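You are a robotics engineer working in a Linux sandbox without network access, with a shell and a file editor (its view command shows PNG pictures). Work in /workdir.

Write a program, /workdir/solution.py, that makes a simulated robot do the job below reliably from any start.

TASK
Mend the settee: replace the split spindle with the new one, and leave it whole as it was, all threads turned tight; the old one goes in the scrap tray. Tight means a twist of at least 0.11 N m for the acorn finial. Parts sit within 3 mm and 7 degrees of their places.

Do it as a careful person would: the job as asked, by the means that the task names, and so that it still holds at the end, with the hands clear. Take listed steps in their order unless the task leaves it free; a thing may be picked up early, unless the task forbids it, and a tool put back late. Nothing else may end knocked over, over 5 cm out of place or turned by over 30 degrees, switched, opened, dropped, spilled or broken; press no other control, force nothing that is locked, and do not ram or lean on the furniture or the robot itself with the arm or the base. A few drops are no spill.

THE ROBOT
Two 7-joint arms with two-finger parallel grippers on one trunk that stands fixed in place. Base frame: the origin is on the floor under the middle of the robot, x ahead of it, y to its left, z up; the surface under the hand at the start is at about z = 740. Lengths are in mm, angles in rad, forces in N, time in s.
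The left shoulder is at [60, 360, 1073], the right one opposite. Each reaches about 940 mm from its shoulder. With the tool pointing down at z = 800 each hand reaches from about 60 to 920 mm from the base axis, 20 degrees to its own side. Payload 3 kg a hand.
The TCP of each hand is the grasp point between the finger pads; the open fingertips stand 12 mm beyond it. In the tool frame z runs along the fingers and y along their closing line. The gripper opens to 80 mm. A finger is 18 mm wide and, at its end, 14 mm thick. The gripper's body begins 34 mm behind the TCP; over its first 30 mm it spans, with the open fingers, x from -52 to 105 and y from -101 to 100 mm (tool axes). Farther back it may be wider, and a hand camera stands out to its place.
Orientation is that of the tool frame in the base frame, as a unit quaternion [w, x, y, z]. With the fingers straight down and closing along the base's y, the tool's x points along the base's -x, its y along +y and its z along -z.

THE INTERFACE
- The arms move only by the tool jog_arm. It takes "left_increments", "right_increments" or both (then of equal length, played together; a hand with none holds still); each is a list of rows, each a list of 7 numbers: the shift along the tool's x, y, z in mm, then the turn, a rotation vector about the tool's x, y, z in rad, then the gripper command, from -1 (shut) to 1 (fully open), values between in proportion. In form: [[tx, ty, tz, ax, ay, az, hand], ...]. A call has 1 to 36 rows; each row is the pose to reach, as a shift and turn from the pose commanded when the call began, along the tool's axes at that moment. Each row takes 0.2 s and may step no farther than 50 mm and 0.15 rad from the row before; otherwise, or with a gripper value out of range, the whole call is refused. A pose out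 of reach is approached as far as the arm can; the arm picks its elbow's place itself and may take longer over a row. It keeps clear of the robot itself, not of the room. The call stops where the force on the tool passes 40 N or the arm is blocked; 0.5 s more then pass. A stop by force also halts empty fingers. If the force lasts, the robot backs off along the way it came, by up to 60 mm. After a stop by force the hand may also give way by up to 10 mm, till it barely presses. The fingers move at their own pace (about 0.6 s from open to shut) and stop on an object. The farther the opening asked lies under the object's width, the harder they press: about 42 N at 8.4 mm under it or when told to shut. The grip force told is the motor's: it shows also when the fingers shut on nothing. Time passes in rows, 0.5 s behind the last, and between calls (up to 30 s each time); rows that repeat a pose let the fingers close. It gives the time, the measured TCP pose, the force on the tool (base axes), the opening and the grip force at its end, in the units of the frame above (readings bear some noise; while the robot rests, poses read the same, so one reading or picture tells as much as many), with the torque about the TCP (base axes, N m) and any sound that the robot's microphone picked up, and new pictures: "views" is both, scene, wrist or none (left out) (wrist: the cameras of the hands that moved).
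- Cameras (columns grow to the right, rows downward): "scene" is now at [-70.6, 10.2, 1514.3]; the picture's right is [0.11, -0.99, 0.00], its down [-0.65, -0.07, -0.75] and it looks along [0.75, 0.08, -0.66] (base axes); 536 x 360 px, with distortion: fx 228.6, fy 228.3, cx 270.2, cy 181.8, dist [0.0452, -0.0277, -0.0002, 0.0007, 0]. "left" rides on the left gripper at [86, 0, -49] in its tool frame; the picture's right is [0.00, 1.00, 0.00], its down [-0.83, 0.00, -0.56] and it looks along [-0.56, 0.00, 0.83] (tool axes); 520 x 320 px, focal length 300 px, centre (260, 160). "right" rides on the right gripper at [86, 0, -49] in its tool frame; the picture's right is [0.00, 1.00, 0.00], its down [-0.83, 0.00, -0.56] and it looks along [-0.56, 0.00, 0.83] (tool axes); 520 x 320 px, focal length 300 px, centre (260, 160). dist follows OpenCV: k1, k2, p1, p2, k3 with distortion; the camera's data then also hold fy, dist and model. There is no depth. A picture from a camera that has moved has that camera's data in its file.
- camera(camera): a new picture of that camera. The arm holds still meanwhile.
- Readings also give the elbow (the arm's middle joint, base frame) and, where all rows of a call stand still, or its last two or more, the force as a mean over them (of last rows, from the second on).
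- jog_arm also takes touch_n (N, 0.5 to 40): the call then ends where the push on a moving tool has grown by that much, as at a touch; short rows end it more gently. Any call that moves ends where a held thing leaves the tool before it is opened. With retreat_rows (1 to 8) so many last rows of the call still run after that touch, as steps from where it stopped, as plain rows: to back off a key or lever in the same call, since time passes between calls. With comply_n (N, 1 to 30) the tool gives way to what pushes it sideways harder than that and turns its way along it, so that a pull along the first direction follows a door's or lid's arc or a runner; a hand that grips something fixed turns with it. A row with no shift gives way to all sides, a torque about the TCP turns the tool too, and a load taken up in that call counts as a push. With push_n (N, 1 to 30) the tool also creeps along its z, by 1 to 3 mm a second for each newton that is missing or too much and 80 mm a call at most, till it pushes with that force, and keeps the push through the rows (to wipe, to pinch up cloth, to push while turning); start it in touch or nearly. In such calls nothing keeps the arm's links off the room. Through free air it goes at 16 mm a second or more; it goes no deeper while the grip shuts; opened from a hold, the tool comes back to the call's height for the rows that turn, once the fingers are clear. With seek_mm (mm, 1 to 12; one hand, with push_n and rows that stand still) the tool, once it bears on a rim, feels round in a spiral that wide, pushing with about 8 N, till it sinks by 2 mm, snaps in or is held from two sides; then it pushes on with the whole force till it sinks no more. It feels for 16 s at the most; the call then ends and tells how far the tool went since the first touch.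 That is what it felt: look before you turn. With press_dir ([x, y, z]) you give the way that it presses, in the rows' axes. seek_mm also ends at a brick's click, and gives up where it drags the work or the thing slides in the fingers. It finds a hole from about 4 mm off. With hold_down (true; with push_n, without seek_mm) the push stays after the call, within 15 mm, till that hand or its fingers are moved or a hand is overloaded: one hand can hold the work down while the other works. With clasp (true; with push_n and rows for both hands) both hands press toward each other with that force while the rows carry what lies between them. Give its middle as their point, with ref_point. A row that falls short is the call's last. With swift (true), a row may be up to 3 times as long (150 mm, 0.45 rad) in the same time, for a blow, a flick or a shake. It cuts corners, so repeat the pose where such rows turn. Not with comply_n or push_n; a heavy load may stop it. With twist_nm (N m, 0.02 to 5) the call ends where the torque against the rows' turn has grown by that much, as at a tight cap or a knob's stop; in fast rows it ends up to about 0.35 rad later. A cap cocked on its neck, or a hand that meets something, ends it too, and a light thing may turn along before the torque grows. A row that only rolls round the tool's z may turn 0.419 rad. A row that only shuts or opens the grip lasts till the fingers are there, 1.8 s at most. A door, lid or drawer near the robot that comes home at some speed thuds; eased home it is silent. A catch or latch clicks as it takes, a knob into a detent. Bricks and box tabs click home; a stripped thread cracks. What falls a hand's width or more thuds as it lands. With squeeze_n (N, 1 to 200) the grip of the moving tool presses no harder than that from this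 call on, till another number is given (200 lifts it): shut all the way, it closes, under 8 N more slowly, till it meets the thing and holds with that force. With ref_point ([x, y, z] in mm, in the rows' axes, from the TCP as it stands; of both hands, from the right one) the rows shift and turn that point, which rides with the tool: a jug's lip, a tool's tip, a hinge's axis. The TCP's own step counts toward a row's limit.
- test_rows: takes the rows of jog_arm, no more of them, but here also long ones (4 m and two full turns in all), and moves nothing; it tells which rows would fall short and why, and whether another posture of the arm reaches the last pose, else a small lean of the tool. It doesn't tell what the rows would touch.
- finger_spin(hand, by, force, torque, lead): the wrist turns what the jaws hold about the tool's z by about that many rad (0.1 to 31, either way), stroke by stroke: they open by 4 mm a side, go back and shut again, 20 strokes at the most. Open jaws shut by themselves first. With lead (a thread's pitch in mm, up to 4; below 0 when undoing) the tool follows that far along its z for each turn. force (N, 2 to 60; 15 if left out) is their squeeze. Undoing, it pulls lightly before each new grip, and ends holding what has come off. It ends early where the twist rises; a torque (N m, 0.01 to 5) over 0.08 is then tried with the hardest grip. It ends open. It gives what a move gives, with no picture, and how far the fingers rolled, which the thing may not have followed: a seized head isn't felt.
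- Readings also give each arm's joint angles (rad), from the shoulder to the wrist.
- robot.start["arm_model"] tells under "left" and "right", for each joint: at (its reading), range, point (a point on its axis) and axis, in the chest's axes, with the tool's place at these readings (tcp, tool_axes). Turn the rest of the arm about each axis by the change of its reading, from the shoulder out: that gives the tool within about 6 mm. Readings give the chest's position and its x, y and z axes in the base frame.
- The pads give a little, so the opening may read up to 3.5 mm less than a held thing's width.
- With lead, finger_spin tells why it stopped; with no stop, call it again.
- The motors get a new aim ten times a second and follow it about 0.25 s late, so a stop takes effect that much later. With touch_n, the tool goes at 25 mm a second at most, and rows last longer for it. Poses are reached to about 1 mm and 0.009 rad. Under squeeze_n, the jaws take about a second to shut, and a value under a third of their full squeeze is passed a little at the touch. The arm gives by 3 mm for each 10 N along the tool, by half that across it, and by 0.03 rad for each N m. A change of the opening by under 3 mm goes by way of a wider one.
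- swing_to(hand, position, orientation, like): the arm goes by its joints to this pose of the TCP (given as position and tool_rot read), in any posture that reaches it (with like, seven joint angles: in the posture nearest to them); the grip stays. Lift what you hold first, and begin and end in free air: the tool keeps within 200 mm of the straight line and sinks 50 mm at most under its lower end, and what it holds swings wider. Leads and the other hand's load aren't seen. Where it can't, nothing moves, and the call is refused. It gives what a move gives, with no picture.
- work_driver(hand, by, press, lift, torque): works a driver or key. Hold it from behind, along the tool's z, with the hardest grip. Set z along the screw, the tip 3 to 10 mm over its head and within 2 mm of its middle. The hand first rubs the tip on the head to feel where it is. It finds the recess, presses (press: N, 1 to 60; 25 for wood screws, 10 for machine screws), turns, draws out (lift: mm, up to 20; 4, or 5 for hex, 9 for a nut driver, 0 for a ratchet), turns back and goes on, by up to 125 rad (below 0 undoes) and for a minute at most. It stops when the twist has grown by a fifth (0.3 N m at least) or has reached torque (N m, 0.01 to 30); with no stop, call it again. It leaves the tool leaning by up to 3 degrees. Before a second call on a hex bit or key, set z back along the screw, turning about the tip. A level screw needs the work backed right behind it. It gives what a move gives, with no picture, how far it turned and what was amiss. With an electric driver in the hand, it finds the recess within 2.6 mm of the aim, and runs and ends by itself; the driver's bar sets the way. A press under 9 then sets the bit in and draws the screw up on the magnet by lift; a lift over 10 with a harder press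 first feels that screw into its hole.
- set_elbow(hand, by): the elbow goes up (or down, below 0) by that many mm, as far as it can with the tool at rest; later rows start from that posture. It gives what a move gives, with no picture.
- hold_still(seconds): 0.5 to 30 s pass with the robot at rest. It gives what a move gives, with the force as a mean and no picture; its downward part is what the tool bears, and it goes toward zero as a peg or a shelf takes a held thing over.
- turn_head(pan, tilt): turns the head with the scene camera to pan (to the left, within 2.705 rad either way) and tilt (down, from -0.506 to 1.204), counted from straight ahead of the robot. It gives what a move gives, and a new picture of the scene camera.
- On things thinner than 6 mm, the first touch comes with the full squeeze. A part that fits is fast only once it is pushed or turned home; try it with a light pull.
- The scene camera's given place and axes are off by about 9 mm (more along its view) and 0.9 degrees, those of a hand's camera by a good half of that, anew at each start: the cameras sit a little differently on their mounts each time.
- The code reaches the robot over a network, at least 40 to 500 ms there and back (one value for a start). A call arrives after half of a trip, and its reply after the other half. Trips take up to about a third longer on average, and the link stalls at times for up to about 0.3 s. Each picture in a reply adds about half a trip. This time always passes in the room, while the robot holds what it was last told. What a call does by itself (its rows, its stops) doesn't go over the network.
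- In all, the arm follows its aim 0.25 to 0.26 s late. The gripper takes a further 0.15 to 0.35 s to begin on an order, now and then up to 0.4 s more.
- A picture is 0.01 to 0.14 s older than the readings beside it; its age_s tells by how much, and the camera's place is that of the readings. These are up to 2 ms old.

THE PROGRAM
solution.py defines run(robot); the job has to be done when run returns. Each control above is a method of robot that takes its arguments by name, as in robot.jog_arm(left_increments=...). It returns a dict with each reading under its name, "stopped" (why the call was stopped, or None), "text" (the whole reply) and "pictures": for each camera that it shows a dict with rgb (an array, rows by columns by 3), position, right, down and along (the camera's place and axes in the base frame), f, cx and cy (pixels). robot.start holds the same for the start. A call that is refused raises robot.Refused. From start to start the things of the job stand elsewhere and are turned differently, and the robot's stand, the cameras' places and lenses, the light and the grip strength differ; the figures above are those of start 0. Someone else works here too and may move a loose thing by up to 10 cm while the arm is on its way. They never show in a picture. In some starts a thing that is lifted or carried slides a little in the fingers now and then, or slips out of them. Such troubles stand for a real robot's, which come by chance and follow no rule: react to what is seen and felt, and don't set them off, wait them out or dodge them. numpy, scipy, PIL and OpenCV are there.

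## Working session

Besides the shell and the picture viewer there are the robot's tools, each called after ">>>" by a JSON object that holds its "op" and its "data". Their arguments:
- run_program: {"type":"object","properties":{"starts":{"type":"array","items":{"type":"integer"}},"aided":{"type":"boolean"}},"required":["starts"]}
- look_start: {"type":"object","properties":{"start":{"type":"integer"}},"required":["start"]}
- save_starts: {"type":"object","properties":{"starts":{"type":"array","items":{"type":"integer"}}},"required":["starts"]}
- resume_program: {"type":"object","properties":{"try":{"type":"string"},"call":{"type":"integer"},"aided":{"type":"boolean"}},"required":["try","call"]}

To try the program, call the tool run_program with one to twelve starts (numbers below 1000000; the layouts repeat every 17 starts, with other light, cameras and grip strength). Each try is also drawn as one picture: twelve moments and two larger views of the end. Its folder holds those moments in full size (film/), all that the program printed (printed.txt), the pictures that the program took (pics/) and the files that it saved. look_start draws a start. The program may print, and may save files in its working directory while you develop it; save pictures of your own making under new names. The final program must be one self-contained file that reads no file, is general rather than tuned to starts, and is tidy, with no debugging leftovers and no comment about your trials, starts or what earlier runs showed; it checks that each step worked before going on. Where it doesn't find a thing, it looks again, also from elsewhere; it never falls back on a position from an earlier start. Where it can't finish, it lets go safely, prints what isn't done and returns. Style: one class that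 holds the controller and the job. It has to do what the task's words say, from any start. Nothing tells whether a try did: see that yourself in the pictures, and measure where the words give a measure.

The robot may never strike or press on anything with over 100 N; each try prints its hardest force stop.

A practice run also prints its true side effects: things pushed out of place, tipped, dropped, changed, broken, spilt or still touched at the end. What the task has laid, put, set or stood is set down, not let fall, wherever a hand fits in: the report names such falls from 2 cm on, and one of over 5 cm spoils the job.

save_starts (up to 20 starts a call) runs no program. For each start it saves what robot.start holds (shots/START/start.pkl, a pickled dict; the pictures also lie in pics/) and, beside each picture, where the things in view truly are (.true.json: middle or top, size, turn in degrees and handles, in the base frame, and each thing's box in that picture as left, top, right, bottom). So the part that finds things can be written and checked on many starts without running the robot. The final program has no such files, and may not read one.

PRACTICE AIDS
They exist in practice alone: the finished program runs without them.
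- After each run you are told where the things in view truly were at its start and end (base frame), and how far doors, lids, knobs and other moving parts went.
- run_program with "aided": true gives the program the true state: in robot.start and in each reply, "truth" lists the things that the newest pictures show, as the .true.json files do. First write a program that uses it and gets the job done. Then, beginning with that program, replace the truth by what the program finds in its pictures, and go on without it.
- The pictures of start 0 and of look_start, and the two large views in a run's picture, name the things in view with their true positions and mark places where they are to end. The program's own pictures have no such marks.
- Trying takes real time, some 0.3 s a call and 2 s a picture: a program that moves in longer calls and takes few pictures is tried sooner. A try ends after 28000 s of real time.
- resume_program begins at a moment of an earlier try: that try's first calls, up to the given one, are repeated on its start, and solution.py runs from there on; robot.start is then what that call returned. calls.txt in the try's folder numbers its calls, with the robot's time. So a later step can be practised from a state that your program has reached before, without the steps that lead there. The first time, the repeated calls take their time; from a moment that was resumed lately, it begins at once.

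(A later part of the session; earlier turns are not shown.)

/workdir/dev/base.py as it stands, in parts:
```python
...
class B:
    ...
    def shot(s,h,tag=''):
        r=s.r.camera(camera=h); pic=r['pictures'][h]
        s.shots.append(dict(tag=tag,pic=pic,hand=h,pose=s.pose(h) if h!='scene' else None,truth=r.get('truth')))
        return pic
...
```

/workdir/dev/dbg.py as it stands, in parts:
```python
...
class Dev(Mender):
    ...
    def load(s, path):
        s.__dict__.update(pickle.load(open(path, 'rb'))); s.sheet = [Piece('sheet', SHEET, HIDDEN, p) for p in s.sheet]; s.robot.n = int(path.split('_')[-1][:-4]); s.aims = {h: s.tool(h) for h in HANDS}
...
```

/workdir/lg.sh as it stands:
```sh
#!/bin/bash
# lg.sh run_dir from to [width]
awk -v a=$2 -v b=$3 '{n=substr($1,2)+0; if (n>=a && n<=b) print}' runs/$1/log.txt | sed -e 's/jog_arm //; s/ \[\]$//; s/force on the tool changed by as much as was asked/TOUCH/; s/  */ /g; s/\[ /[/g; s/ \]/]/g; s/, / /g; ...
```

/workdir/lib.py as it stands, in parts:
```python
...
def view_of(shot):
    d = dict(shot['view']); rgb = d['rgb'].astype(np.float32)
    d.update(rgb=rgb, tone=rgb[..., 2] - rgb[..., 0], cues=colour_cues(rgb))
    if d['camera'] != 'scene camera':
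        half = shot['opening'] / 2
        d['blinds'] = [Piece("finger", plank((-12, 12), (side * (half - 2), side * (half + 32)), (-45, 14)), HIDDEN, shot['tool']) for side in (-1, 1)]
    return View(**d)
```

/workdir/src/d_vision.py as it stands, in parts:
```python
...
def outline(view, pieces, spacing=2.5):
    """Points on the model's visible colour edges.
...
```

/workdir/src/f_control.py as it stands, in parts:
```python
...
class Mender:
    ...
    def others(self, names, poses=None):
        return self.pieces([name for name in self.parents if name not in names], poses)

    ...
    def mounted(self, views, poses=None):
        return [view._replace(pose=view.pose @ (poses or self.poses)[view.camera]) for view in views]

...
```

```bash
cd /workdir && cat src/h_handle.py
```

```text
    def review(self):
        """Look the settee over, and bring the places of its movable parts up to date."""
        views = [self.look_at_settee((30 * self.sign, 0, 130), 340, 0.2 * self.sign, 0.85)]
        if not self.follow_settee(views):
            views = self.look_around(self.where("settee")[:3, 3], 520, (-0.4, 1.0), (0.4, 1.3))
            if not self.follow_settee(views):
                raise RuntimeError("the settee is not to be found")
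        views.append(self.look_at_settee((105 * self.sign, -10, 160), 220, 0.8 * self.sign, 0.45))
        play = {"settee": SLID, "crest rail": (0, 0, 3, 0, 0.03, 0), self.bobbin: RISEN,
                self.arm_rest: (0, 0, 2, 0.05, 0, 0.1), self.finial: RISEN,
                self.far_finial: RISEN, "new spindle": (0.5, 0.5, 3, 0.02, 0.02, 0)}
        fit = self.refit(views, {name: play[name] for name in play if name in self.fitted()})
        if match(fit, "settee", "crest rail") < 0.6:
            raise RuntimeError("the settee has moved")
        return fit

    def astray(self, name, point=(0, 0, 0)):
        """How far a point of a fitted part is from its proper place, in the settee's axes."""
        seat = SEATS.get(name, self.socket)
        return apply(self.poses[name], point) - apply(seat, point)

    # ------------------------------------------------------------------------ handling

    def pick_grasp(self, name, poses, opening, costs=0.0, onward=None, hands=None):
        """Choose a hand and one of some tool poses on a thing; gives that in the thing's frame.

        onward(grasp) lists the tool poses that would put the thing where it is to go.
        """
        runs = [[backed(pose, distance) for distance in (HOVER, 30, 0)] for pose in poses]
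        grasps, later, totals = inv(self.where(name)) @ np.array(poses), {}, {}
        for hand in hands or self.free_hands():
            rates = self.rate(hand, runs, opening, [name]) + costs + 0.2 * (hand != self.hand)
            for k in np.flatnonzero(np.isfinite(rates)):
                kind = hand, tuple(grasps[k, 2, :3].round(2))
                if onward and kind not in later:
                    later[kind] = self.rate(hand, descents(onward(right_way_up(name, grasps[k]))),
                                            opening, [name]).min()
                totals[hand, k] = rates[k] + later.get(kind, 0)
        if min(totals.values(), default=np.inf) == np.inf:
            raise RuntimeError(f"no hand can get at the {name}")
        hand, k = min(totals, key=totals.get)
        self.use(hand)
        return grasps[k]

    def reach_for(self, name, grasp, opening):
        """Bring the open fingers round a thing, with a last look at it on the way."""
        self.grip(opening)
        self.go(backed(self.where(name) @ grasp, HOVER))
        mover = self.parents[name] or name
        fit = self.refit([self.picture()], {mover: SLID if mover == "settee" else (6, 6, 0, 0, 0, 0)})
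        if min(match(fit, mover), match(fit, name) + 0.15) < 0.55:
            raise RuntimeError(f"the {name} is not where it was")
        pose = self.where(name) @ grasp
        self.settle(backed(pose, 35))
        if not self.glide(pose, touch_n=5):
            raise RuntimeError(f"the fingers met something on their way to the {name}")

    def take(self, name, width):
        self.grip(0)
        if not width - 4.5 < self.opening(self.hand) < width + 2:
            raise RuntimeError(f"the fingers did not close on the {name}")
        self.note(name, self.where(name), self.hand)
        self.poses[name] = inv(right_way_up(name, self.grasp_on(name)))

    def pick_up(self, name, width, onward=None, leans=(0.3, 0.45, 0.6, 0.15), hands=None):
        """Lift a loose part off the table, in a grasp that suits what comes next."""
        place, opening = self.where(name), width + 18
        if self.lies(name):
            point, leans = np.append(place[:2, 3], self.table + 17.5), (-0.85, -0.7, -0.4, 0, 0.25)
            headings = heading_of(place[:3, 2]) + np.array([0, np.pi])
        else:
            point, headings = apply(place, 6 * UP * ("spindle" in name)), COMPASS
        poses = [tool_at(point, *way) for way in lattice(headings, leans)]
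        costs = np.tile(0.15 * np.arange(len(leans)), len(headings))
        self.reach_for(name, self.pick_grasp(name, poses, opening, costs, onward, hands), opening)
        self.take(name, width)
        self.carry(raised(self.aims[self.hand], HOVER + 20))

    def carry(self, *poses, **options):
        """Glide with a thing in the fingers, and make sure that it is still there."""
        arrived = self.glide(*poses, **options)
        self.check_hold()
        return arrived

    def check_hold(self):
        if self.opening(self.hand) < 9:
            raise RuntimeError(f"the {self.held()[0]} slipped out of the fingers")

    def let_go(self, name, opening, parent=None):
        self.note(name, self.where(name), parent)
        self.grip(opening)
        self.glide(backed(self.aims[self.hand], HOVER))

    def grasp_on(self, name):
        return inv(self.poses[name])

    def see_in_hand(self, name, spreads=None):
        """Measure how the held thing sits in the fingers, and with it what else is asked for."""
        self.check_hold()
        self.poses[name][1, 3] = 0
        view = self.picture()
        return view, self.refit([view], {name: (2, 0.3, 2, 0, 0.03, 0), **(spreads or {})})

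    def standings(self, name, spots, grasp):
        """Tool poses that stand a thing on a spot, or so nearly that it rights itself."""
        tilt = np.clip(np.arctan2(-grasp[2, 0], -grasp[2, 2]) - 0.45, 0, 0.3)
        return [upright_over(grasp, spot, heading) @ frame(R=turn(y=tilt))
                for spot in spots - UP * body_of(name)[:, 2].min() for heading in COMPASS[::2]]

    def stand(self, name, spots):
        """Stand the held thing upright on one of some spots of the table."""
        runs = descents(self.standings(name, spots, self.grasp_on(name)))
        number = self.choose(runs, 48, np.arange(len(runs)) * 0.003, without=[name], least=4)
        self.go(runs[number][0])
        self.see_in_hand(name)
        pose = self.standings(name, spots, self.grasp_on(name))[number]
        if not self.carry(raised(pose, 9), touch_n=3):
            raise RuntimeError("something is in the way on the table")
        if self.carry(raised(pose, -6), step=2, touch_n=2.5):
            raise RuntimeError("the table was not felt")
        self.let_go(name, 48)
        self.note(name, frame((*self.where(name)[:2, 3], self.table - body_of(name)[:, 2].min())))

    def seatings(self, seat, grasp):
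        """The tool poses, one for each heading, that hold a thing at its seat on the settee."""
        place = apply(self.where("settee"), seat[:3, 3])
        return [upright_over(grasp, place, self.facing() + aside) for aside in np.arange(28) * np.pi / 14]

    def layings(self, name, grasp):
        """Tool poses that lay a thing in the tray, flat enough for it to settle without a fall."""
        body = apply(inv(grasp), body_of(name))
        floor = apply(self.where("scrap tray"), 4.5 * UP)
        poses = [tool_at((0, 0, 0), *way) for way in lattice(COMPASS, np.arange(-5, 3) * 0.15)]
        return [frame(floor - (*apply(pose, body).mean(0)[:2], apply(pose, body)[:, 2].min())) @ pose
                for pose in poses if abs((pose @ inv(grasp))[2, 2]) < 0.62]

    def aim_at(self, name, seat, height):
        """Hold a thing upright over its seat on the settee, by sight; gives the pose that seats it."""
        runs = descents(self.seatings(seat, self.grasp_on(name)))
        costs = 0.3 * (1 - np.cos(np.arange(28) * np.pi / 14))
        number = self.choose(runs, 40, costs, without=[name])
        self.go(runs[number][0])
        for up in (HOVER, height):
            self.settle(raised(self.seatings(seat, self.grasp_on(name))[number], up))
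            _, fit = self.see_in_hand(name, {"settee": SLID})
            if match(fit, "settee", "crest rail") < 0.55:
                raise RuntimeError("the settee is not where it was")
        return self.seatings(seat, self.grasp_on(name))[number]

    def feel_in(self, pose, depth):
        """Lower the held thing to a pose; where it meets the rim of its hole, try all round."""
        for offset in ((0, 0, 0), *ring(2.5, count=6)[[0, 2, 4, 1, 3, 5]]):
            aim = frame(offset) @ pose
            self.settle(raised(aim, depth + 3))
            self.carry(raised(aim, -6), step=2, touch_n=13)
            if self.tool(self.hand)[2, 3] < pose[2, 3] + 3:
                return
            self.carry(raised(self.aims[self.hand], 5))
        raise RuntimeError("it did not go into its hole")

    def move_settee(self, move):
        """Lift the settee a little by its crest rail, and shift it by a motion of the table plane."""
        rail = self.where("crest rail")
        grasps = [tool_at((0, 0, 4), *way) for way in lattice([0, np.pi], [-0.3, -0.45])]
        runs = [[backed(rail @ grasp, HOVER), rail @ grasp, move @ rail @ grasp] for grasp in grasps]
        self.reach_for("crest rail", grasps[self.choose(runs, 44, without=self.fitted())], 44)
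        self.grip(0)
        if not 17 < self.opening(self.hand) < 24:
            raise RuntimeError("the fingers did not close on the crest rail")
        start, tool = self.aims[self.hand], self.tool(self.hand)
        self.glide(raised(start, 5), raised(move @ start, 5), move @ start, step=4)
        self.note("settee", self.tool(self.hand) @ inv(tool) @ self.where("settee"))
        place = self.where("settee")
        self.note("settee", frame((*place[:2, 3], self.table), turn(z=heading_of(place[:3, 0]))))
        self.grip(44)
        self.glide(backed(self.aims[self.hand], HOVER))
        self.review()

    def hands_for(self, finial):
        """The hand on a finial's side of the table, and the other one."""
        across = self.where("settee")[1, 0] * SEATS[finial][0, 3]
        return HANDS if across > 0 else HANDS[::-1]

    def hold_settee(self, finial):
        """Keep the settee from turning along with a finial: the idle hand clasps the other one."""
        worker, self.holder = self.hands_for(finial)
        name = self.far_finial if finial == self.finial else self.finial
        place, post = (apply(self.where("settee"), SEATS[end][:3, 3]) for end in (name, finial))
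        ways = lattice([0, -0.25, 0.25], [0.45, 0.3, 0.15])
        poses = [tool_at(self.where(name)[:3, 3], heading_of(post - place) + aside, lean)
                 for aside, lean in ways]
        apart = hand_gaps(poses, 48, [Piece("hand", HAND_SWEEP, HIDDEN, tool_at(post, 0))])
        self.hand = self.holder
        self.reach_for(name, self.pick_grasp(name, poses, 48, np.where(apart > 30, -apart / 30, np.inf)), 48)
        self.grip(31)
        self.hand = worker

    def release_settee(self):
        if self.holder:
            self.hand = self.holder
            self.grip(48)
            self.glide(backed(self.aims[self.hand], HOVER + 30), touch_n=15)
            self.go(HOMES[self.hand])
            self.hand, self.holder = other_hand(self.hand), None

    def reach_for_finial(self, name):
        poses = [tool_at(self.where(name)[:3, 3], heading) for heading in COMPASS]
        self.reach_for(name, self.pick_grasp(name, poses, 48, hands=self.hands_for(name)[:1]), 48)

    def centre_on(self, name):
        """Note that turning a finial has drawn its post under the hand."""
        drift = self.tool(self.hand)[:3, 3] - apply(self.where("settee"), SEATS[name][:3, 3])
        self.note("settee", frame(drift * (1, 1, 0)) @ self.where("settee"))
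        self.note(name, self.where("settee") @ raised(SEATS[name], drift[2]), "settee")

    def leave_finial(self, name):
        """Draw back from a finial that was turned, and see how high it stands on its post."""
        self.centre_on(name)
        self.grip(48)
        self.release_settee()
        self.glide(backed(self.aims[self.hand], HOVER))
        view = self.look_at_settee(SEATS[name][:3, 3] * (0.7, 1, 0.75), 270, 0, 0.65)
        if not (self.follow_settee([view]) and match(self.refit([view], {name: RISEN}), name) > 0.5):
            raise RuntimeError(f"the {name} is not seen on its post")
        return self.astray(name)[2]

    def turn_tight(self, name):
        """Run a finial down its thread in quick strokes, then turn it slowly till it is tight."""
        self.hold_settee(name)
        for _ in range(14):
            if self.wrist() > WOUND - 0.5 or self.grips[self.hand] > -1:
                self.regrip(-WOUND)
            if self.roll(WOUND - self.wrist(), twist_nm=0.07):
                continue
            if self.wrist() > WOUND - 0.4:
                self.regrip(WOUND - 1.5)
            twists = []
            while len(twists) < 2 or (len(twists) < 8 and np.mean(twists[-2:]) > 0.05):
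                self.roll(0.065)
                twists.append(self.now[f"{self.hand}_ft_torque"][2])
                if len(twists) > 3 and np.mean(twists[-3:]) > TIGHT:
                    if self.leave_finial(name) > 1.5:
                        raise RuntimeError("it is tight but not screwed home")
                    return
        raise RuntimeError("it does not get tight")

    def arm_rest_at(self, swing, lift=None, tilt=None):
        """A pose of the arm rest on its post; by default, one that passes over the spindle's tip."""
        lift = np.interp(swing, (0.6, 0.8), (10.5, 4)) if lift is None else lift
        tilt = np.interp(swing, (0.6, 0.8), (0.044, 0)) if tilt is None else tilt
        return self.where("settee") @ raised(SEATS[self.arm_rest], lift) @ frame(
            R=turn(z=self.sign * swing) @ turn(x=-tilt))

    def swing(self):
        return self.sign * heading_of(self.poses[self.arm_rest][:3, 0])

    def swing_arm_rest(self, goal):
        """Take the arm rest, lift it and swing it round its post; gives the grasp on it."""
        def path():
            return [self.arm_rest_at(first, tilt=0), *map(self.arm_rest_at, np.linspace(first, goal, 10))]

        first = self.swing()
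        spindles = [name for name in self.fitted() if "spindle" in name]
        grasps = [tool_at((0, -out, 7 + 2 * lean), np.pi / 2, lean) for out, lean in
                  ((72, 0.2), (76, 0.1), (70, 0.3), (79, 0), (70, 0.42), (62, 0.42), (60, 0.55))]
        poses = self.where(self.arm_rest) @ np.array(grasps)
        costs = np.where(hand_gaps(poses, 44, self.pieces(spindles)) > 1, 0.1 * np.arange(7), np.inf)
        runs = [[backed(pose, HOVER), *(np.array(path()) @ grasp)] for pose, grasp in zip(poses, grasps)]
        grasp = grasps[self.choose(runs, 44, costs, without=[self.arm_rest, *spindles])]
        self.reach_for(self.arm_rest, grasp, 44)
        self.settle(self.where(self.arm_rest) @ grasp)
        self.take(self.arm_rest, 26)
        if not self.carry(*[pose @ grasp for pose in path()], step=7, touch_n=9):
            raise RuntimeError("the arm rest is stuck")
        self.poses[self.bobbin] = raised(SEATS[self.bobbin], 10.5 * (goal == 0))
        self.poses["crest rail"] = raised(SEATS["crest rail"], 5) @ frame(R=turn(y=-0.04 * self.sign))
        return grasp
```

```bash
cd /workdir && cat src/i_steps.py; cat dev/dbg.py dev/r_steps.py
```

```text
    # ------------------------------------------------------------------------ the steps

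    def bring_near(self):
        """If a finial is out of reach from above, shift the settee by as little as will do."""
        def farthest(place):
            return max(norm(self.from_shoulder(self.hands_for(name)[0], apply(place, SEATS[name][:3, 3]))[:2])
                       for name in (self.finial, self.far_finial))

        place = self.where("settee")
        if farthest(place) <= REACH:
            return
        corners = lattice([-125, -60, 0, 60, 125], [-56, 0, 56], [10, 70])
        moves = [frame(place[:3, 3] + (x, y, 0), turn(z=a) @ place[:3, :3]) @ inv(place)
                 for x, y, a in lattice(range(-140, 1, 4), range(-40, 41, 8), np.arange(-3, 4) * 0.05)]
        moves.sort(key=lambda move: norm(apply(move @ place, corners) - apply(place, corners)))
        around = self.others(self.fitted())
        for move in moves:
            if (farthest(move @ place) < REACH - 15
                    and gaps(apply(move @ place, corners), 0, around).min() > 15):
                self.move_settee(move)
                break
        if farthest(self.where("settee")) > REACH:
            raise RuntimeError("a finial is still out of reach")

    def ease_far_finial(self):
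        """A little play at this end lets the crest rail tilt."""
        self.bring_near()
        self.reach_for_finial(self.far_finial)
        self.hold_settee(self.far_finial)
        for _ in range(1 if self.astray(self.far_finial)[2] > 0.7 else 2):
            self.regrip(WOUND)
            self.roll(-2 * WOUND)
        if self.leave_finial(self.far_finial) < 1.2:
            raise RuntimeError("it did not come loose")

    def unscrew(self, name):
        """Undo a finial stroke by stroke, till a light pull brings it away."""
        self.reach_for_finial(name)
        self.hold_settee(name)
        rise = self.astray(name)[2]
        while rise < 12:
            self.regrip(WOUND)
            self.roll(-2 * WOUND)
            rise += PITCH * WOUND / np.pi
            start = self.aims[self.hand]
            if rise > 6.5:
                if self.glide(raised(start, 6), step=2, touch_n=2):
                    self.centre_on(name)
                    self.note(name, self.where(name), self.hand)
                    self.release_settee()
                    self.carry(raised(self.aims[self.hand], 40))
                    return
                self.glide(start)
        raise RuntimeError(f"the {name} does not come off")

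    def take_finial_off(self):
        name = self.finial
        if self.parents[name] is None:
            self.find(name)
        elif self.held():
            self.stand(name, self.free_spots())
        else:
            self.bring_near()
            spots = self.free_spots()
            self.unscrew(name)
            self.stand(name, spots)

    def swing_arm_rest_out(self):
        self.review()
        if self.swing() < SWUNG - 0.15:
            grasp = self.swing_arm_rest(SWUNG)
            self.carry(self.arm_rest_at(SWUNG, 0) @ grasp, step=2, touch_n=4)
            self.let_go(self.arm_rest, 44, "settee")
            if match(self.review(), self.arm_rest) < 0.5 or self.swing() < SWUNG - 0.15:
                raise RuntimeError("it does not stand aside")

    def scrap_split_spindle(self):
        name = "split spindle"
        if self.failures:
            self.find("scrap tray")
        if self.parents[name] == "settee":
            poses = [tool_at(apply(self.where(name), 6 * UP), self.facing() + aside, lean)
                     for aside, lean in lattice(np.arange(-4, 5) * 0.25, [0.45, 0.6, 0.3])]
            costs = np.tile([0, 0.1, 0.4], 9)
            self.reach_for(name, self.pick_grasp(name, poses, 36, costs, partial(self.layings, name)), 36)
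            self.take(name, 19)
            if not self.carry(raised(self.aims[self.hand], 16), touch_n=5):
                raise RuntimeError("it does not come out")
            self.carry(raised(self.aims[self.hand], 44))
        elif not self.held():
            self.find(name)
            if not self.in_tray(name):
                self.pick_up(name, 19, partial(self.layings, name))
        if self.held():
            self.lay_in_tray(name)
            if not (self.examine(name, self.where(name)) and self.in_tray(name)):
                raise RuntimeError("it is not seen in the tray")

    def in_tray(self, name):
        return (np.abs(change(self.where("scrap tray"), self.where(name))[:2]) < (58, 43)).all()

    def lay_in_tray(self, name):
        runs = descents(self.layings(name, self.grasp_on(name)))
        steep = np.array([abs((run[-1] @ self.poses[name])[2, 2]) for run in runs])
        pose = runs[self.choose(runs, 34, 2 * steep, without=[name], least=4)][-1]
        self.go(raised(pose, HOVER + 40))
        view, tray = self.see_in_hand(name)[0], self.where("scrap tray")
        if not self.follow_tray([view]):
            raise RuntimeError("the tray is not where it was")
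        pose = frame((self.where("scrap tray") - tray)[:3, 3]) @ pose
        self.carry(raised(pose, 35))
        self.carry(raised(pose, -4), touch_n=2)
        if self.tool(self.hand)[2, 3] > pose[2, 3] + 10:
            raise RuntimeError("something is in the way at the tray")
        self.note(name, self.where(name))
        self.grip(34)
        self.glide(raised(self.aims[self.hand], HOVER + 20))

    def fit_new_spindle(self):
        name = "new spindle"
        if self.parents[name] is None:
            if self.failures:
                self.find(name)
            self.pick_up(name, 19, partial(self.seatings, self.socket))
        if self.held():
            self.feel_in(self.aim_at(name, self.socket, TENON + 10), TENON)
            self.let_go(name, 36, "settee")
            self.poses[name] = self.socket.copy()
        if match(self.review(), name) < 0.4 or self.astray(name)[2] > 2.5:
            raise RuntimeError("it does not stand in the seat")

    def swing_arm_rest_home(self):
        if self.parents["new spindle"] != "settee":
            self.swing_arm_rest_out()
            self.fit_new_spindle()
        grasp = self.swing_arm_rest(0)
        self.see_in_hand(self.arm_rest, {"settee": SLID, "new spindle": (0.5, 0.5, 0, 0.02, 0.02, 0)})
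        grasp = inv(self.poses[self.arm_rest])
        self.settle(self.arm_rest_at(0) @ grasp)
        self.carry(self.arm_rest_at(0, tilt=0) @ grasp, self.arm_rest_at(0, -2, 0) @ grasp, step=2, touch_n=6)
        self.let_go(self.arm_rest, 44, "settee")
        self.poses[self.bobbin] = SEATS[self.bobbin].copy()
        self.review()
        if norm(self.astray(self.arm_rest, (0, -80, 0))) > 2.5:
            raise RuntimeError("it does not sit on the spindle")

    def press_rail_down(self):
        end = np.array([105 * self.sign, 0, 0])
        if self.astray("crest rail", end)[2] > 1.2:
            poses = [self.where("crest rail") @ tool_at((78 * self.sign, 0, 27), heading, lean)
                     for heading in (0, np.pi) for lean in (0, -0.2, 0.2)]
            grasp = self.pick_grasp("crest rail", poses, 0, 0.5 * np.array([0, 1, 1, 0, 1, 1]))
            self.reach_for("crest rail", grasp, 0)
            above = self.aims[self.hand]
            self.glide(raised(above, -20), step=3, touch_n=10)
            self.glide(raised(above, 45))
            self.poses["crest rail"] = SEATS["crest rail"].copy()
            self.grip(48)
            self.review()
            if self.astray("crest rail", end)[2] > 2:
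                raise RuntimeError("it stays up")

    def put_finial_on(self):
        name = self.finial
        if self.parents[name] is None and self.failures:
            self.find(name)
            if self.lies(name) or self.failures % 2 == 0:
                spots = self.free_spots()
                self.pick_up(name, 28, partial(self.standings, name, spots))
        if self.held():
            self.stand(name, self.free_spots())
            self.find(name)
        if self.parents[name] is None:
            self.pick_up(name, 28, partial(self.seatings, SEATS[name]), [0], self.hands_for(name)[:1])
        elif self.failures % 2:
            self.reach_for_finial(name)
        else:
            self.unscrew(name)
        if self.held():
            self.set_on_post(name)
        self.turn_tight(name)

    def set_on_post(self, name):
        """Lower the held finial onto its post, with the wrist wound back for the first stroke."""
        place = apply(self.aim_at(name, SEATS[name], 22), self.poses[name][:3, 3])
        self.roll(-WOUND - self.wrist(), 0)
        pose = upright_over(self.grasp_on(name), place, heading_of(self.aims[self.hand][:3, 1]) - np.pi / 2)
        self.settle(raised(pose, 12))
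        if self.carry(pose, step=2, touch_n=4):
            raise RuntimeError("the post was not felt")
        self.note(name, self.where(name), "settee")

    def tighten_far_finial(self):
        self.review()
        self.bring_near()
        self.reach_for_finial(self.far_finial)
        self.turn_tight(self.far_finial)

    def put_settee_back(self):
        place = self.where("settee")
        off = change(self.first_place, place)
        if norm(off[:2]) > 25 or abs(off[5]) > 0.25:
            self.move_settee(self.first_place @ inv(place))

    def inspect(self):
        fit = self.review()
        for name in (self.finial, self.far_finial, "crest rail", self.bobbin, self.arm_rest, "new spindle"):
            if (self.parents[name] != "settee" or fit.found[name] < 0.3 * fit.expected[name]
                    or norm(self.astray(name, body_of(name).mean(0))) > 3):
                raise RuntimeError(f"the {name} is not in its place")

    def stand_down(self):
        """Set down whatever is still held, and take the hand clear."""
        for name in self.held():
            self.stand(name, self.free_spots())
        self.go(HOMES[self.hand])

    # ------------------------------------------------------------------------ the whole job

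    def withdraw(self):
        """Draw the hand back from whatever it was at; a loose part that it holds comes along."""
        self.release_settee()
        for name in self.held():
            if name == self.arm_rest:
                self.note(name, self.where(name), "settee")
            elif self.opening(self.hand) < 9:
                self.give_up_for_lost(name)
        if self.held():
            self.glide(raised(self.aims[self.hand], HOVER), touch_n=8)
        else:
            self.grip(min(max(self.opening(self.hand) + 16, 36), 48))
            self.glide(backed(self.aims[self.hand], HOVER), touch_n=8)

    def give_up_for_lost(self, name):
        """Note that a part has fallen, to somewhere about below its last place."""
        self.note(name, frame((*self.where(name)[:2, 3], self.table), turn(y=np.pi / 2)))

    def take_stock(self):
        """Look the settee over, and see whether a part has come off it."""
        fit = self.review()
        for name in (self.finial, "split spindle", "new spindle"):
            if name in self.fitted() and fit.found[name] < 0.2 * fit.expected[name] - 3:
                self.give_up_for_lost(name)

    def attempt(self, text, step):
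        """Carry out a step, with fresh looks and other choices after any trouble."""
        for self.failures in range(ATTEMPTS):
            try:
                if self.failures:
                    self.withdraw()
                if self.failures and step not in (self.survey, self.withdraw, self.stand_down):
                    self.take_stock()
                step()
                return True
            except (RuntimeError, self.robot.Refused) as trouble:
                print(f"Trying to {text}: {trouble}")
        return False

    def mend(self):
        steps = self.steps()
        while steps and self.attempt(*steps[0]):
            del steps[0]
        if steps:
            self.attempt("let go", self.withdraw)
        self.attempt("take the hands clear", self.stand_down)
        print("Not done: " + "; ".join(text for text, _ in steps) if steps else "The settee is mended.")

    def steps(self):
        return [("find the parts", self.survey),
                ("ease the far finial", self.ease_far_finial),
                ("take the near finial off", self.take_finial_off),
                ("swing the arm rest aside", self.swing_arm_rest_out),
                ("put the split spindle in the scrap tray", self.scrap_split_spindle),
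                ("fit the new spindle", self.fit_new_spindle),
                ("put the arm rest back", self.swing_arm_rest_home),
                ("press the crest rail down", self.press_rail_down),
                ("screw the near finial on", self.put_finial_on),
                ("tighten the far finial", self.tighten_far_finial),
                ("put the settee back", self.put_settee_back),
                ("check the settee", self.inspect)]


def run(robot):
    Mender(robot).mend()

import pickle, time, traceback, os, sys
np.set_printoptions(precision=1, suppress=True, linewidth=170)
class Proxy:
    def __init__(s, r): s.r = r; s.n = 0; s.start = r.start; s.Refused = r.Refused; s.truth = None; s.pics = 0
    def __getattr__(s, k):
        f = getattr(s.r, k)
        def g(**a):
            s.n += 1
            if k == 'camera': s.pics += 1
            out = f(**a)
            if out.get('truth'): s.truth = out['truth']
            return out
        return g
class Dev(Mender):
    verbose = 1
    def __init__(s, robot):
        s.logf = open('log.txt', 'w'); s.shots = []; s.t0 = time.time()
        super().__init__(Proxy(robot))
    def log(s, *a):
        print(f"#{s.robot.n} t{s.now['time']:.0f} r{(time.time() - s.t0) / 60:.1f}", *a, file=s.logf, flush=True)
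    def call(s, control, **a):
        try: st = super().call(control, **a)
        except s.robot.Refused as e: s.log('REFUSED', control, e); raise
        h = s.hand
        if st or 'out of reach' in s.now['text'] or s.verbose > 1 or 'touch_n' in a or (control == 'jog_arm' and s.opening(h) < 30):
            s.log(control, h, s.now[h + '_position'], 'F', s.now[h + '_wrist_force'], 'T', s.now[h + '_ft_torque'], 'op', s.opening(h), f'w{s.wrist():.2f}', (st or '').replace('stopped in ', '').replace(' hand): the', '').split(';')[0][:110], [l[:200] for l in s.now['text'].split('\n') if 'out of reach' in l or l.startswith('sound')])
        if control == 'swing_to':
            d = np.abs(np.array(a['like']) - s.now[h + '_joint angles']).max()
            if d > 0.3: s.log('swing posture off', np.round(a['like'], 1), np.round(s.now[h + '_joint angles'], 1))
        return st
    def brief(s, n):
        T = s.poses[n]; r = Rotation.from_matrix(T[:3, :3]).as_rotvec()
        if n in SEATS and s.parents.get(n) == 'settee': return f"{n} d{T[:3, 3] - SEATS[n][:3, 3]} r{np.degrees(r)}"
        return f"{n} {T[:3, 3]} r{np.degrees(r)}"
    def refit(s, views, spreads, *a, **k):
        t = time.time(); f = super().refit(views, spreads, *a, **k)
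        s.log(f'refit {len(views)}v {time.time() - t:.1f}s settee {match(f, "settee", "crest rail"):.2f} |', ' | '.join(f"{s.brief(n)} m{match(f, n):.2f}/{f.expected[n]}" for n in spreads))
        return f
    def search(s, views, marks, places, turns, without, count=1):
        t = time.time(); r = super().search(views, marks, places, turns, without, count)
        s.log(f'search {len(views)}v {marks[0][0]} {time.time() - t:.1f}s', [(round(float(sc), 2), p[:3, 3].round().tolist()) for sc, p in r])
        return r
    def picture(s, camera=None):
        v = super().picture(camera)
        s.shots.append(dict(n=s.robot.n, view=v._replace(rgb=v.rgb.astype(np.uint8), tone=None, cues=None, blinds=[])._asdict(), tool=s.tool(s.hand), hand=s.hand, opening=s.opening(s.hand), poses=dict(s.poses), parents=dict(s.parents), truth=s.robot.truth))
        for n in s.held():
            for t in s.robot.truth or []:
                if n.split()[-1] in t['name'] and np.linalg.norm(t['centre'] - s.where(n)[:3, 3]) < 45 and 'arm' not in n:
                    s.log('TRUE in hand', t['name'], apply(inv(s.tool(s.hand)), t['centre']), 'tilt', t.get('tilt'), 'est', s.poses[n][:3, 3], 'tilt', round(float(np.degrees(np.arccos(abs(s.where(n)[2, 2])))), 1))
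        return v
    def route(s, goal):
        t = time.time(); r = super().route(goal)
        if len(r) > 1 or time.time() - t > 1: s.log(f'route {len(r)} legs {time.time() - t:.1f}s')
        return r
    def blueness(s, v, n):
        b = super().blueness(v, n); s.log('blueness', n, round(float(b), 2)); return b
    KEYS = 'aims grips hand holder table poses parents sign arm_rest bobbin finial far_finial socket first_place'.split()
    def attempt(s, text, step):
        def run():
            try: step()
            except Exception as e: s.log('TROUBLE:', repr(e), [f.name for f in traceback.extract_tb(e.__traceback__)][1:]); raise
        ok = super().attempt(text, step if step in (s.survey, s.withdraw, s.stand_down) else run); s.save(text + ('' if ok else ' FAILED')); pickle.dump(s.shots, open('shots.pkl', 'wb')); return ok
    def withdraw(s):
        s.save('TROUBLE'); super().withdraw()
    def save(s, tag):
        pickle.dump({'sheet': [p.pose for p in s.sheet], **{k: getattr(s, k) for k in s.KEYS}}, open(f'state_{s.robot.n}.pkl', 'wb')); s.log('=====', tag, 'state saved')
    def load(s, path):
        s.__dict__.update(pickle.load(open(path, 'rb'))); s.sheet = [Piece('sheet', SHEET, HIDDEN, p) for p in s.sheet]; s.robot.n = int(path.split('_')[-1][:-4]); s.aims = {h: s.tool(h) for h in HANDS}
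    def finish(s):
        pickle.dump(s.shots, open('shots.pkl', 'wb')); print('calls', s.robot.n, 'pics', s.robot.pics, 'time', s.now['time'])
def run(robot):
    m = Dev(robot)
    global ATTEMPTS
    if TRIES: ATTEMPTS = TRIES
    try:
        if RESUME: m.load(RESUME)
        steps = m.steps()[FIRST:LAST]; m.steps = lambda: steps
        if LAST < 12:
            for st in steps:
                if not m.attempt(*st): break
        else: m.mend()
    except Exception: print(traceback.format_exc()[-900:]); m.log(traceback.format_exc()[-300:])
    m.finish()
```

```bash
cd /workdir && grep "TROUBLE:\|=====" runs/026_start44/log.txt | cut -c1-200; echo; grep "TROUBLE:\|=====" runs/026_start38/log.txt | cut -c1-200; echo; grep "TROUBLE:\|=====" runs/026_start46/log.txt | cut -c1-200; cat lib.py t1.py
```

```text
#34 t62 r1.6 ===== find the parts state saved
#75 t137 r5.8 ===== ease the far finial state saved
#124 t259 r16.3 ===== take the near finial off state saved
#151 t305 r17.7 ===== swing the arm rest aside state saved
#171 t336 r18.4 ===== put the split spindle in the scrap tray state saved
#205 t381 r19.5 ===== fit the new spindle state saved
#208 t385 r19.5 TROUBLE: RuntimeError('the right arm rest is not where it was') ['swing_arm_rest_home', 'swing_arm_rest', 'reach_for']
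#208 t385 r19.5 ===== TROUBLE state saved
#217 t400 r19.8 TROUBLE: RuntimeError('the right arm rest is not where it was') ['swing_arm_rest_home', 'swing_arm_rest', 'reach_for']
#217 t400 r19.8 ===== TROUBLE state saved
#226 t415 r20.0 TROUBLE: RuntimeError('the right arm rest is not where it was') ['swing_arm_rest_home', 'swing_arm_rest', 'reach_for']
#226 t415 r20.0 ===== TROUBLE state saved
#235 t432 r20.3 TROUBLE: RuntimeError('the right arm rest is not where it was') ['swing_arm_rest_home', 'swing_arm_rest', 'reach_for']
#235 t432 r20.3 ===== put the arm rest back FAILED state saved
#235 t432 r20.3 ===== TROUBLE state saved
#237 t437 r20.3 ===== let go state saved
#238 t439 r20.3 ===== take the hands clear state saved

#36 t70 r1.8 ===== find the parts state saved
#64 t122 r5.6 ===== ease the far finial state saved
#114 t243 r14.8 ===== take the near finial off state saved
#141 t284 r16.3 ===== swing the arm rest aside state saved
#165 t321 r17.0 ===== put the split spindle in the scrap tray state saved
#193 t364 r18.0 ===== fit the new spindle state saved
#197 t373 r18.1 TROUBLE: RuntimeError('the right arm rest is not where it was') ['swing_arm_rest_home', 'swing_arm_rest', 'reach_for']
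#197 t373 r18.1 ===== TROUBLE state saved
#228 t424 r20.0 ===== put the arm rest back state saved
#243 t446 r20.5 ===== press the crest rail down state saved
#305 t571 r32.1 ===== screw the near finial on state saved
#340 t638 r35.7 ===== tighten the far finial state saved
#340 t638 r35.7 ===== put the settee back state saved
#344 t642 r35.8 ===== check the settee state saved
#345 t648 r35.9 ===== take the hands clear state saved

#33 t69 r1.9 ===== find the parts state saved
#77 t160 r6.3 ===== ease the far finial state saved
#125 t290 r17.4 TROUBLE: RuntimeError('stopped (right hand): the held thing left the tool; the commanded pose is now the measured one') ['take_finial_off', 'stand', 'go']
#125 t290 r17.4 ===== TROUBLE state saved
#225 t498 r20.9 TROUBLE: RuntimeError('the right finial is nowhere to be seen') ['take_finial_off', 'find']
#225 t498 r20.9 ===== TROUBLE state saved
#326 t712 r24.4 TROUBLE: RuntimeError('the right finial is nowhere to be seen') ['take_finial_off', 'find']
#326 t712 r24.4 ===== TROUBLE state saved
#441 t957 r28.8 ===== take the near finial off state saved
#466 t1003 r30.5 ===== swing the arm rest aside state saved
#491 t1044 r31.3 ===== put the split spindle in the scrap tray state saved
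#518 t1091 r32.5 ===== fit the new spindle state saved
#539 t1131 r34.5 ===== put the arm rest back state saved
#552 t1158 r35.0 ===== press the crest rail down state saved
#556 t1170 r35.1 TROUBLE: RuntimeError('the right finial is not where it was') ['put_finial_on', 'pick_up', 'reach_for']
#556 t1170 r35.1 ===== TROUBLE state saved
#639 t1347 r38.0 TROUBLE: RuntimeError('no hand can get at the right finial') ['put_finial_on', 'pick_up', 'pick_grasp']
#639 t1347 r38.0 ===== TROUBLE state saved
#744 t1578 r41.2 TROUBLE: RuntimeError('the right finial is nowhere to be seen') ['put_finial_on', 'find']
#744 t1578 r41.2 ===== TROUBLE state saved
#852 t1820 r44.4 TROUBLE: RuntimeError('the right finial is nowhere to be seen') ['put_finial_on', 'find']
#852 t1820 r44.4 ===== screw the near finial on FAILED state saved
#852 t1820 r44.4 ===== TROUBLE state saved
#854 t1826 r44.5 ===== let go state saved
#855 t1829 r44.5 ===== take the hands clear state saved
import pickle,sys,time,glob,json,os
exec(''.join(open(f).read() for f in sorted(glob.glob('/workdir/src/*.py'))))
np.set_printoptions(precision=2,suppress=True,linewidth=170)
def truth(s):
    T={}
    for f in glob.glob(f'/workdir/shots/{s}/pics/*.true.json'):
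        for t in json.load(open(f))['things']:
            if t['name']=='spindle' and t['centre'][2]>800: continue
            T[t['name']]=t
    return T
def view_of(shot):
    d = dict(shot['view']); rgb = d['rgb'].astype(np.float32)
    d.update(rgb=rgb, tone=rgb[..., 2] - rgb[..., 0], cues=colour_cues(rgb))
    if d['camera'] != 'scene camera':
        half = shot['opening'] / 2
        d['blinds'] = [Piece("finger", plank((-12, 12), (side * (half - 2), side * (half + 32)), (-45, 14)), HIDDEN, shot['tool']) for side in (-1, 1)]
    return View(**d)
from plan import *
def load(n,path):
    m=Plan(n); m.__dict__.update(pickle.load(open(path,'rb')))
    for h in HANDS: m.put(h,m.aims[h])
    return m
def why(m,hand,options,opening,without=(),clutter=0):
    options=np.array(options); c,l=options.shape[:2]
    q,e=m.solve(hand,options); e=e.reshape(c,l); q=q.reshape(c,l,7)
    for k in range(c):
        obs=m.obstacles(hand,without,clutter)
        g=np.array([m.room(hand,q[k],hand_balls(opening),[o])[1] for o in obs])
        i=np.unravel_index(g.argmin(),g.shape)
        print(hand,k,'ease',e[k].min().round(2),'step',np.abs(np.diff(q[k],axis=0)).max().round(2),'gap',g.min().round(1),obs[i[0]].name,'pose',i[1],'ball',i[2],hand_balls(opening)[i[2]] if i[2]<len(hand_balls(opening)) else 'forearm')
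if __name__=='__main__':
    m=load(4,'runs/021_start4/state_90.pkl')
    first=0;goal=SWUNG
    path=[m.arm_rest_at(first, tilt=0), *map(m.arm_rest_at, np.linspace(first, goal, 10))]
    grasps = [tool_at((0, -70, 7), np.pi / 2, lean) for lean in (0.21, 0.14, 0.3, 0.42)]
    runs = [[backed(m.where(m.arm_rest) @ grasp, HOVER)] + [pose @ grasp for pose in path] for grasp in grasps]
    for h in HANDS: why(m,h,runs,44,[m.arm_rest])
    m=load(0,'runs/021_start0/state_34.pkl')
    poses = [m.where("crest rail") @ tool_at((0, 0, 4), heading, lean) for heading in (0, np.pi) for lean in (0, 0.2, 0.4)]
    runs = [[backed(pose, distance) for distance in (HOVER, 30, 0)] for pose in poses]
    for h in HANDS: why(m,h,runs,44,['crest rail'])
```

```bash
cd /workdir && ./lg.sh 026_start44 196 218 260; echo; ./lg.sh 026_start38 190 208 260; echo; for r in runs/026_*; do grep -A3 "===== fit the new spindle" $r/log.txt | grep refit | cut -c1-150; done
```

```text
#196 t368 r19.0 right [622.4 -172.1 867.1] F [-0.5 -0.1 -0.4] T [0.02 -0.01 -0.02] op 18.1 w2.15 
#197 t368 r19.0 right [622.6 -171.9 867.3] F [-0.5 0.3 0.3] T [0.01 -0.02 0.0] op 18.1 w2.15 
#198 t369 r19.0 right [622.5 -170.8 867.4] F [-0.2 -0.4 -1.4] T [0.01 -0.02 -0.02] op 18.1 w2.16 
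#199 t372 r19.2 right [622.4 -171.5 852.6] F [-0.2 -0.1 0.1] T [0.0 0.03 -0.04] op 18.1 w2.17 row 11 (right TOUCH
#203 t377 r19.4 refit 1v 0.3s settee 0.91 | settee [682.9 -77.4 738.8] r[-0. -0. -101.7] m0.87/374
#205 t381 r19.5 refit 2v 0.5s settee 0.88 | settee [683.2 -77.4 738.8] r[-0. -0. -101.6] m0.84/663 | crest rail d[0.2 0. -0.3] m0.97/255 | right bobbin d[0. 0. -0.4] m0.85/86 | right arm rest d[0.8 0.8 -0.9] r[-2.2 -0.9 48.6] m0.82/105 | left finial d[0. 0. 2.
#205 t381 r19.5 ===== fit the new spindle state saved
#208 t385 r19.5 refit 1v 0.2s settee 0.78 | settee [683.1 -77.6 738.8] r[-0. -0. -101.6] m0.78/207
#208 t385 r19.5 TROUBLE: RuntimeError('the right arm rest is not where it was') ['swing_arm_rest_home' 'swing_arm_rest' 'reach_for']
#208 t385 r19.5 ===== TROUBLE state saved
#210 t389 r19.6 right [635.9 -238.3 1004.1] F [-0.1 -0.9 -0.4] T [0.01 0.05 0.01] op 48.4 w0.32 
#212 t391 r19.6 refit 1v 0.2s settee 0.91 | settee [683.4 -77.3 738.8] r[-0. -0. -101.5] m0.86/369
#214 t396 r19.7 refit 2v 0.5s settee 0.90 | settee [683.3 -77.2 738.8] r[-0. -0. -101.6] m0.86/661 | crest rail d[0.2 0. -0.2] r[0. -0. 0.] m0.98/268 | right bobbin d[0. 0. -0.3] m0.82/90 | right arm rest d[0.8 0.8 -1.] r[-2.5 -1. 48.4] m0.81/103 | left finial
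#217 t400 r19.8 refit 1v 0.2s settee 0.80 | settee [683. -76.9 738.8] r[-0. -0. -101.5] m0.80/208
#217 t400 r19.8 TROUBLE: RuntimeError('the right arm rest is not where it was') ['swing_arm_rest_home' 'swing_arm_rest' 'reach_for']
#217 t400 r19.8 ===== TROUBLE state saved

#191 t362 r17.9 refit 1v 0.2s settee 0.97 | settee [480.1 5.4 739.2] r[-0. -0. -90.6] m0.98/341
#193 t364 r18.0 refit 2v 0.5s settee 0.91 | settee [480. 5.7 739.2] r[-0. -0. -90.6] m0.90/836 | crest rail d[-0. 0. 5.9] r[0. -2.4 0.] m0.94/244 | right bobbin d[0. 0. 2.1] m0.76/88 | right arm rest d[0.6 -0.2 -0.] r[5.4 2.4 52.3] m0.89/156 | left finial d[0.
#193 t364 r18.0 ===== fit the new spindle state saved
#197 t373 r18.1 refit 1v 0.2s settee 0.96 | settee [480.1 6.6 739.2] r[-0. -0. -90.9] m0.96/219
#197 t373 r18.1 TROUBLE: RuntimeError('the right arm rest is not where it was') ['swing_arm_rest_home' 'swing_arm_rest' 'reach_for']
#197 t373 r18.1 ===== TROUBLE state saved
#199 t378 r18.2 right [455.2 -180.7 992.7] F [-0.1 0.1 0.1] T [0.01 0.02 -0.01] op 48.0 w0.16 
#201 t382 r18.2 refit 1v 0.2s settee 0.97 | settee [479.1 5.2 739.2] r[-0. -0. -90.8] m0.98/343
#203 t385 r18.3 refit 2v 0.6s settee 0.97 | settee [479.6 5.5 739.2] r[-0. -0. -90.9] m0.97/656 | crest rail d[-0. 0. 5.5] r[0. -2.6 0.] m0.93/244 | right bobbin d[0. 0. 2.7] m0.77/76 | right arm rest d[0.7 -0.2 0.3] r[5. 2.3 51.] m0.86/170 | left finial d[0. 
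#206 t389 r18.4 refit 1v 0.2s settee 0.97 | settee [480.1 6.1 739.2] r[-0. -0. -90.9] m0.97/229

#214 t439 r20.3 refit 1v 0.2s settee 0.97 | settee [661.1  75.  739.1] r[  0.    0.  -67.8] m0.97/239
#209 t395 r18.4 refit 1v 0.2s settee 0.97 | settee [642.8  86.3 739. ] r[  0.    0.  -62.5] m0.97/224
#197 t373 r18.1 refit 1v 0.2s settee 0.96 | settee [480.1   6.6 739.2] r[ -0.   -0.  -90.9] m0.96/219
#195 t361 r17.0 refit 1v 0.2s settee 0.97 | settee [588.2  15.9 739.2] r[  0.    0.  -80.8] m0.97/214
#210 t362 r18.8 refit 1v 0.2s settee 0.87 | settee [663.6 -78.8 739.8] r[  -0.    -0.  -109.8] m0.87/200
#200 t433 r19.5 refit 1v 0.3s settee 0.98 | settee [607.4 -56.8 739.1] r[  0.   0. -81.] m0.98/232
#208 t385 r19.5 refit 1v 0.2s settee 0.78 | settee [683.1 -77.6 738.8] r[  -0.    -0.  -101.6] m0.78/207
#200 t374 r19.0 refit 1v 0.2s settee 0.81 | settee [618.4 -29.6 738.9] r[  -0.    -0.  -110.5] m0.81/245
#521 t1096 r32.6 refit 1v 0.3s settee 0.97 | settee [688.9   8.2 738.3] r[  -0.   -0. -117.] m0.97/227
#204 t356 r18.6 refit 1v 0.2s settee 0.97 | settee [ 549.1 -111.1  739.1] r[  -0.    -0.  -121.7] m0.97/233
#185 t373 r18.2 refit 1v 0.2s settee 0.81 | settee [715.5   8.9 738.4] r[  -0.    -0.  -104.4] m0.81/319
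#190 t345 r18.2 refit 1v 0.2s settee 0.93 | settee [527.3 -27.2 738.7] r[  0.    0.  -41.3] m0.93/185
```

```bash
cd /workdir && cat > show.py <<'EOF'
from lib import *
class Off(Mender):
    def __init__(s, shot):
        s.poses, s.parents, s.hand, s._tool = dict(shot['poses']), dict(shot['parents']), shot['hand'], shot['tool']
        s.table = 740.; s.holder=None; s.sheet=[]
    def tool(s, hand): return s._tool
def shots(run): return pickle.load(open(f'/workdir/runs/{run}/shots.pkl','rb'))
def draw(shot, poses=None, scale=2, overlay=True):
    m = Off(shot)
    if poses: m.poses = poses
    v = view_of(shot); img = cv2.resize(shot['view']['rgb'], None, fx=scale, fy=scale, interpolation=cv2.INTER_CUBIC)[..., ::-1].copy()
    if overlay and m.parents:
        v = m.mounted([v])[0]
        e, sh, px, nm, ow, sg = outline(v, m.others([]))
        for p in px: cv2.circle(img, tuple(int(round(c)) for c in (p + .5) * scale), 1, (0, 0, 255), -1)
    cv2.putText(img, str(shot['n']), (5, 20), 0, 0.7, (0, 255, 0), 2)
    return img
def sheet(imgs, cols, name):
    h = max(i.shape[0] for i in imgs); w = max(i.shape[1] for i in imgs)
    out = np.zeros((h * -(-len(imgs) // cols), w * cols, 3), np.uint8)
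    for k, i in enumerate(imgs): out[k // cols * h:k // cols * h + i.shape[0], k % cols * w:k % cols * w + i.shape[1]] = i
    cv2.imwrite(f'/workdir/v/{name}.png', out)
if __name__ == '__main__':
    S = shots(sys.argv[1]); ns = [int(a) for a in sys.argv[2].split(',')]
    scale = float(sys.argv[3]) if len(sys.argv) > 3 else 1.5
    sheet([draw(min(S, key=lambda s: abs(s['n'] - n)), scale=scale, overlay=len(sys.argv) < 5) for n in ns], 2 if scale > 1.2 else 3, 'show')
EOF
python3 show.py 026_start44 208,217,205,204
```

```text
(no output)
```

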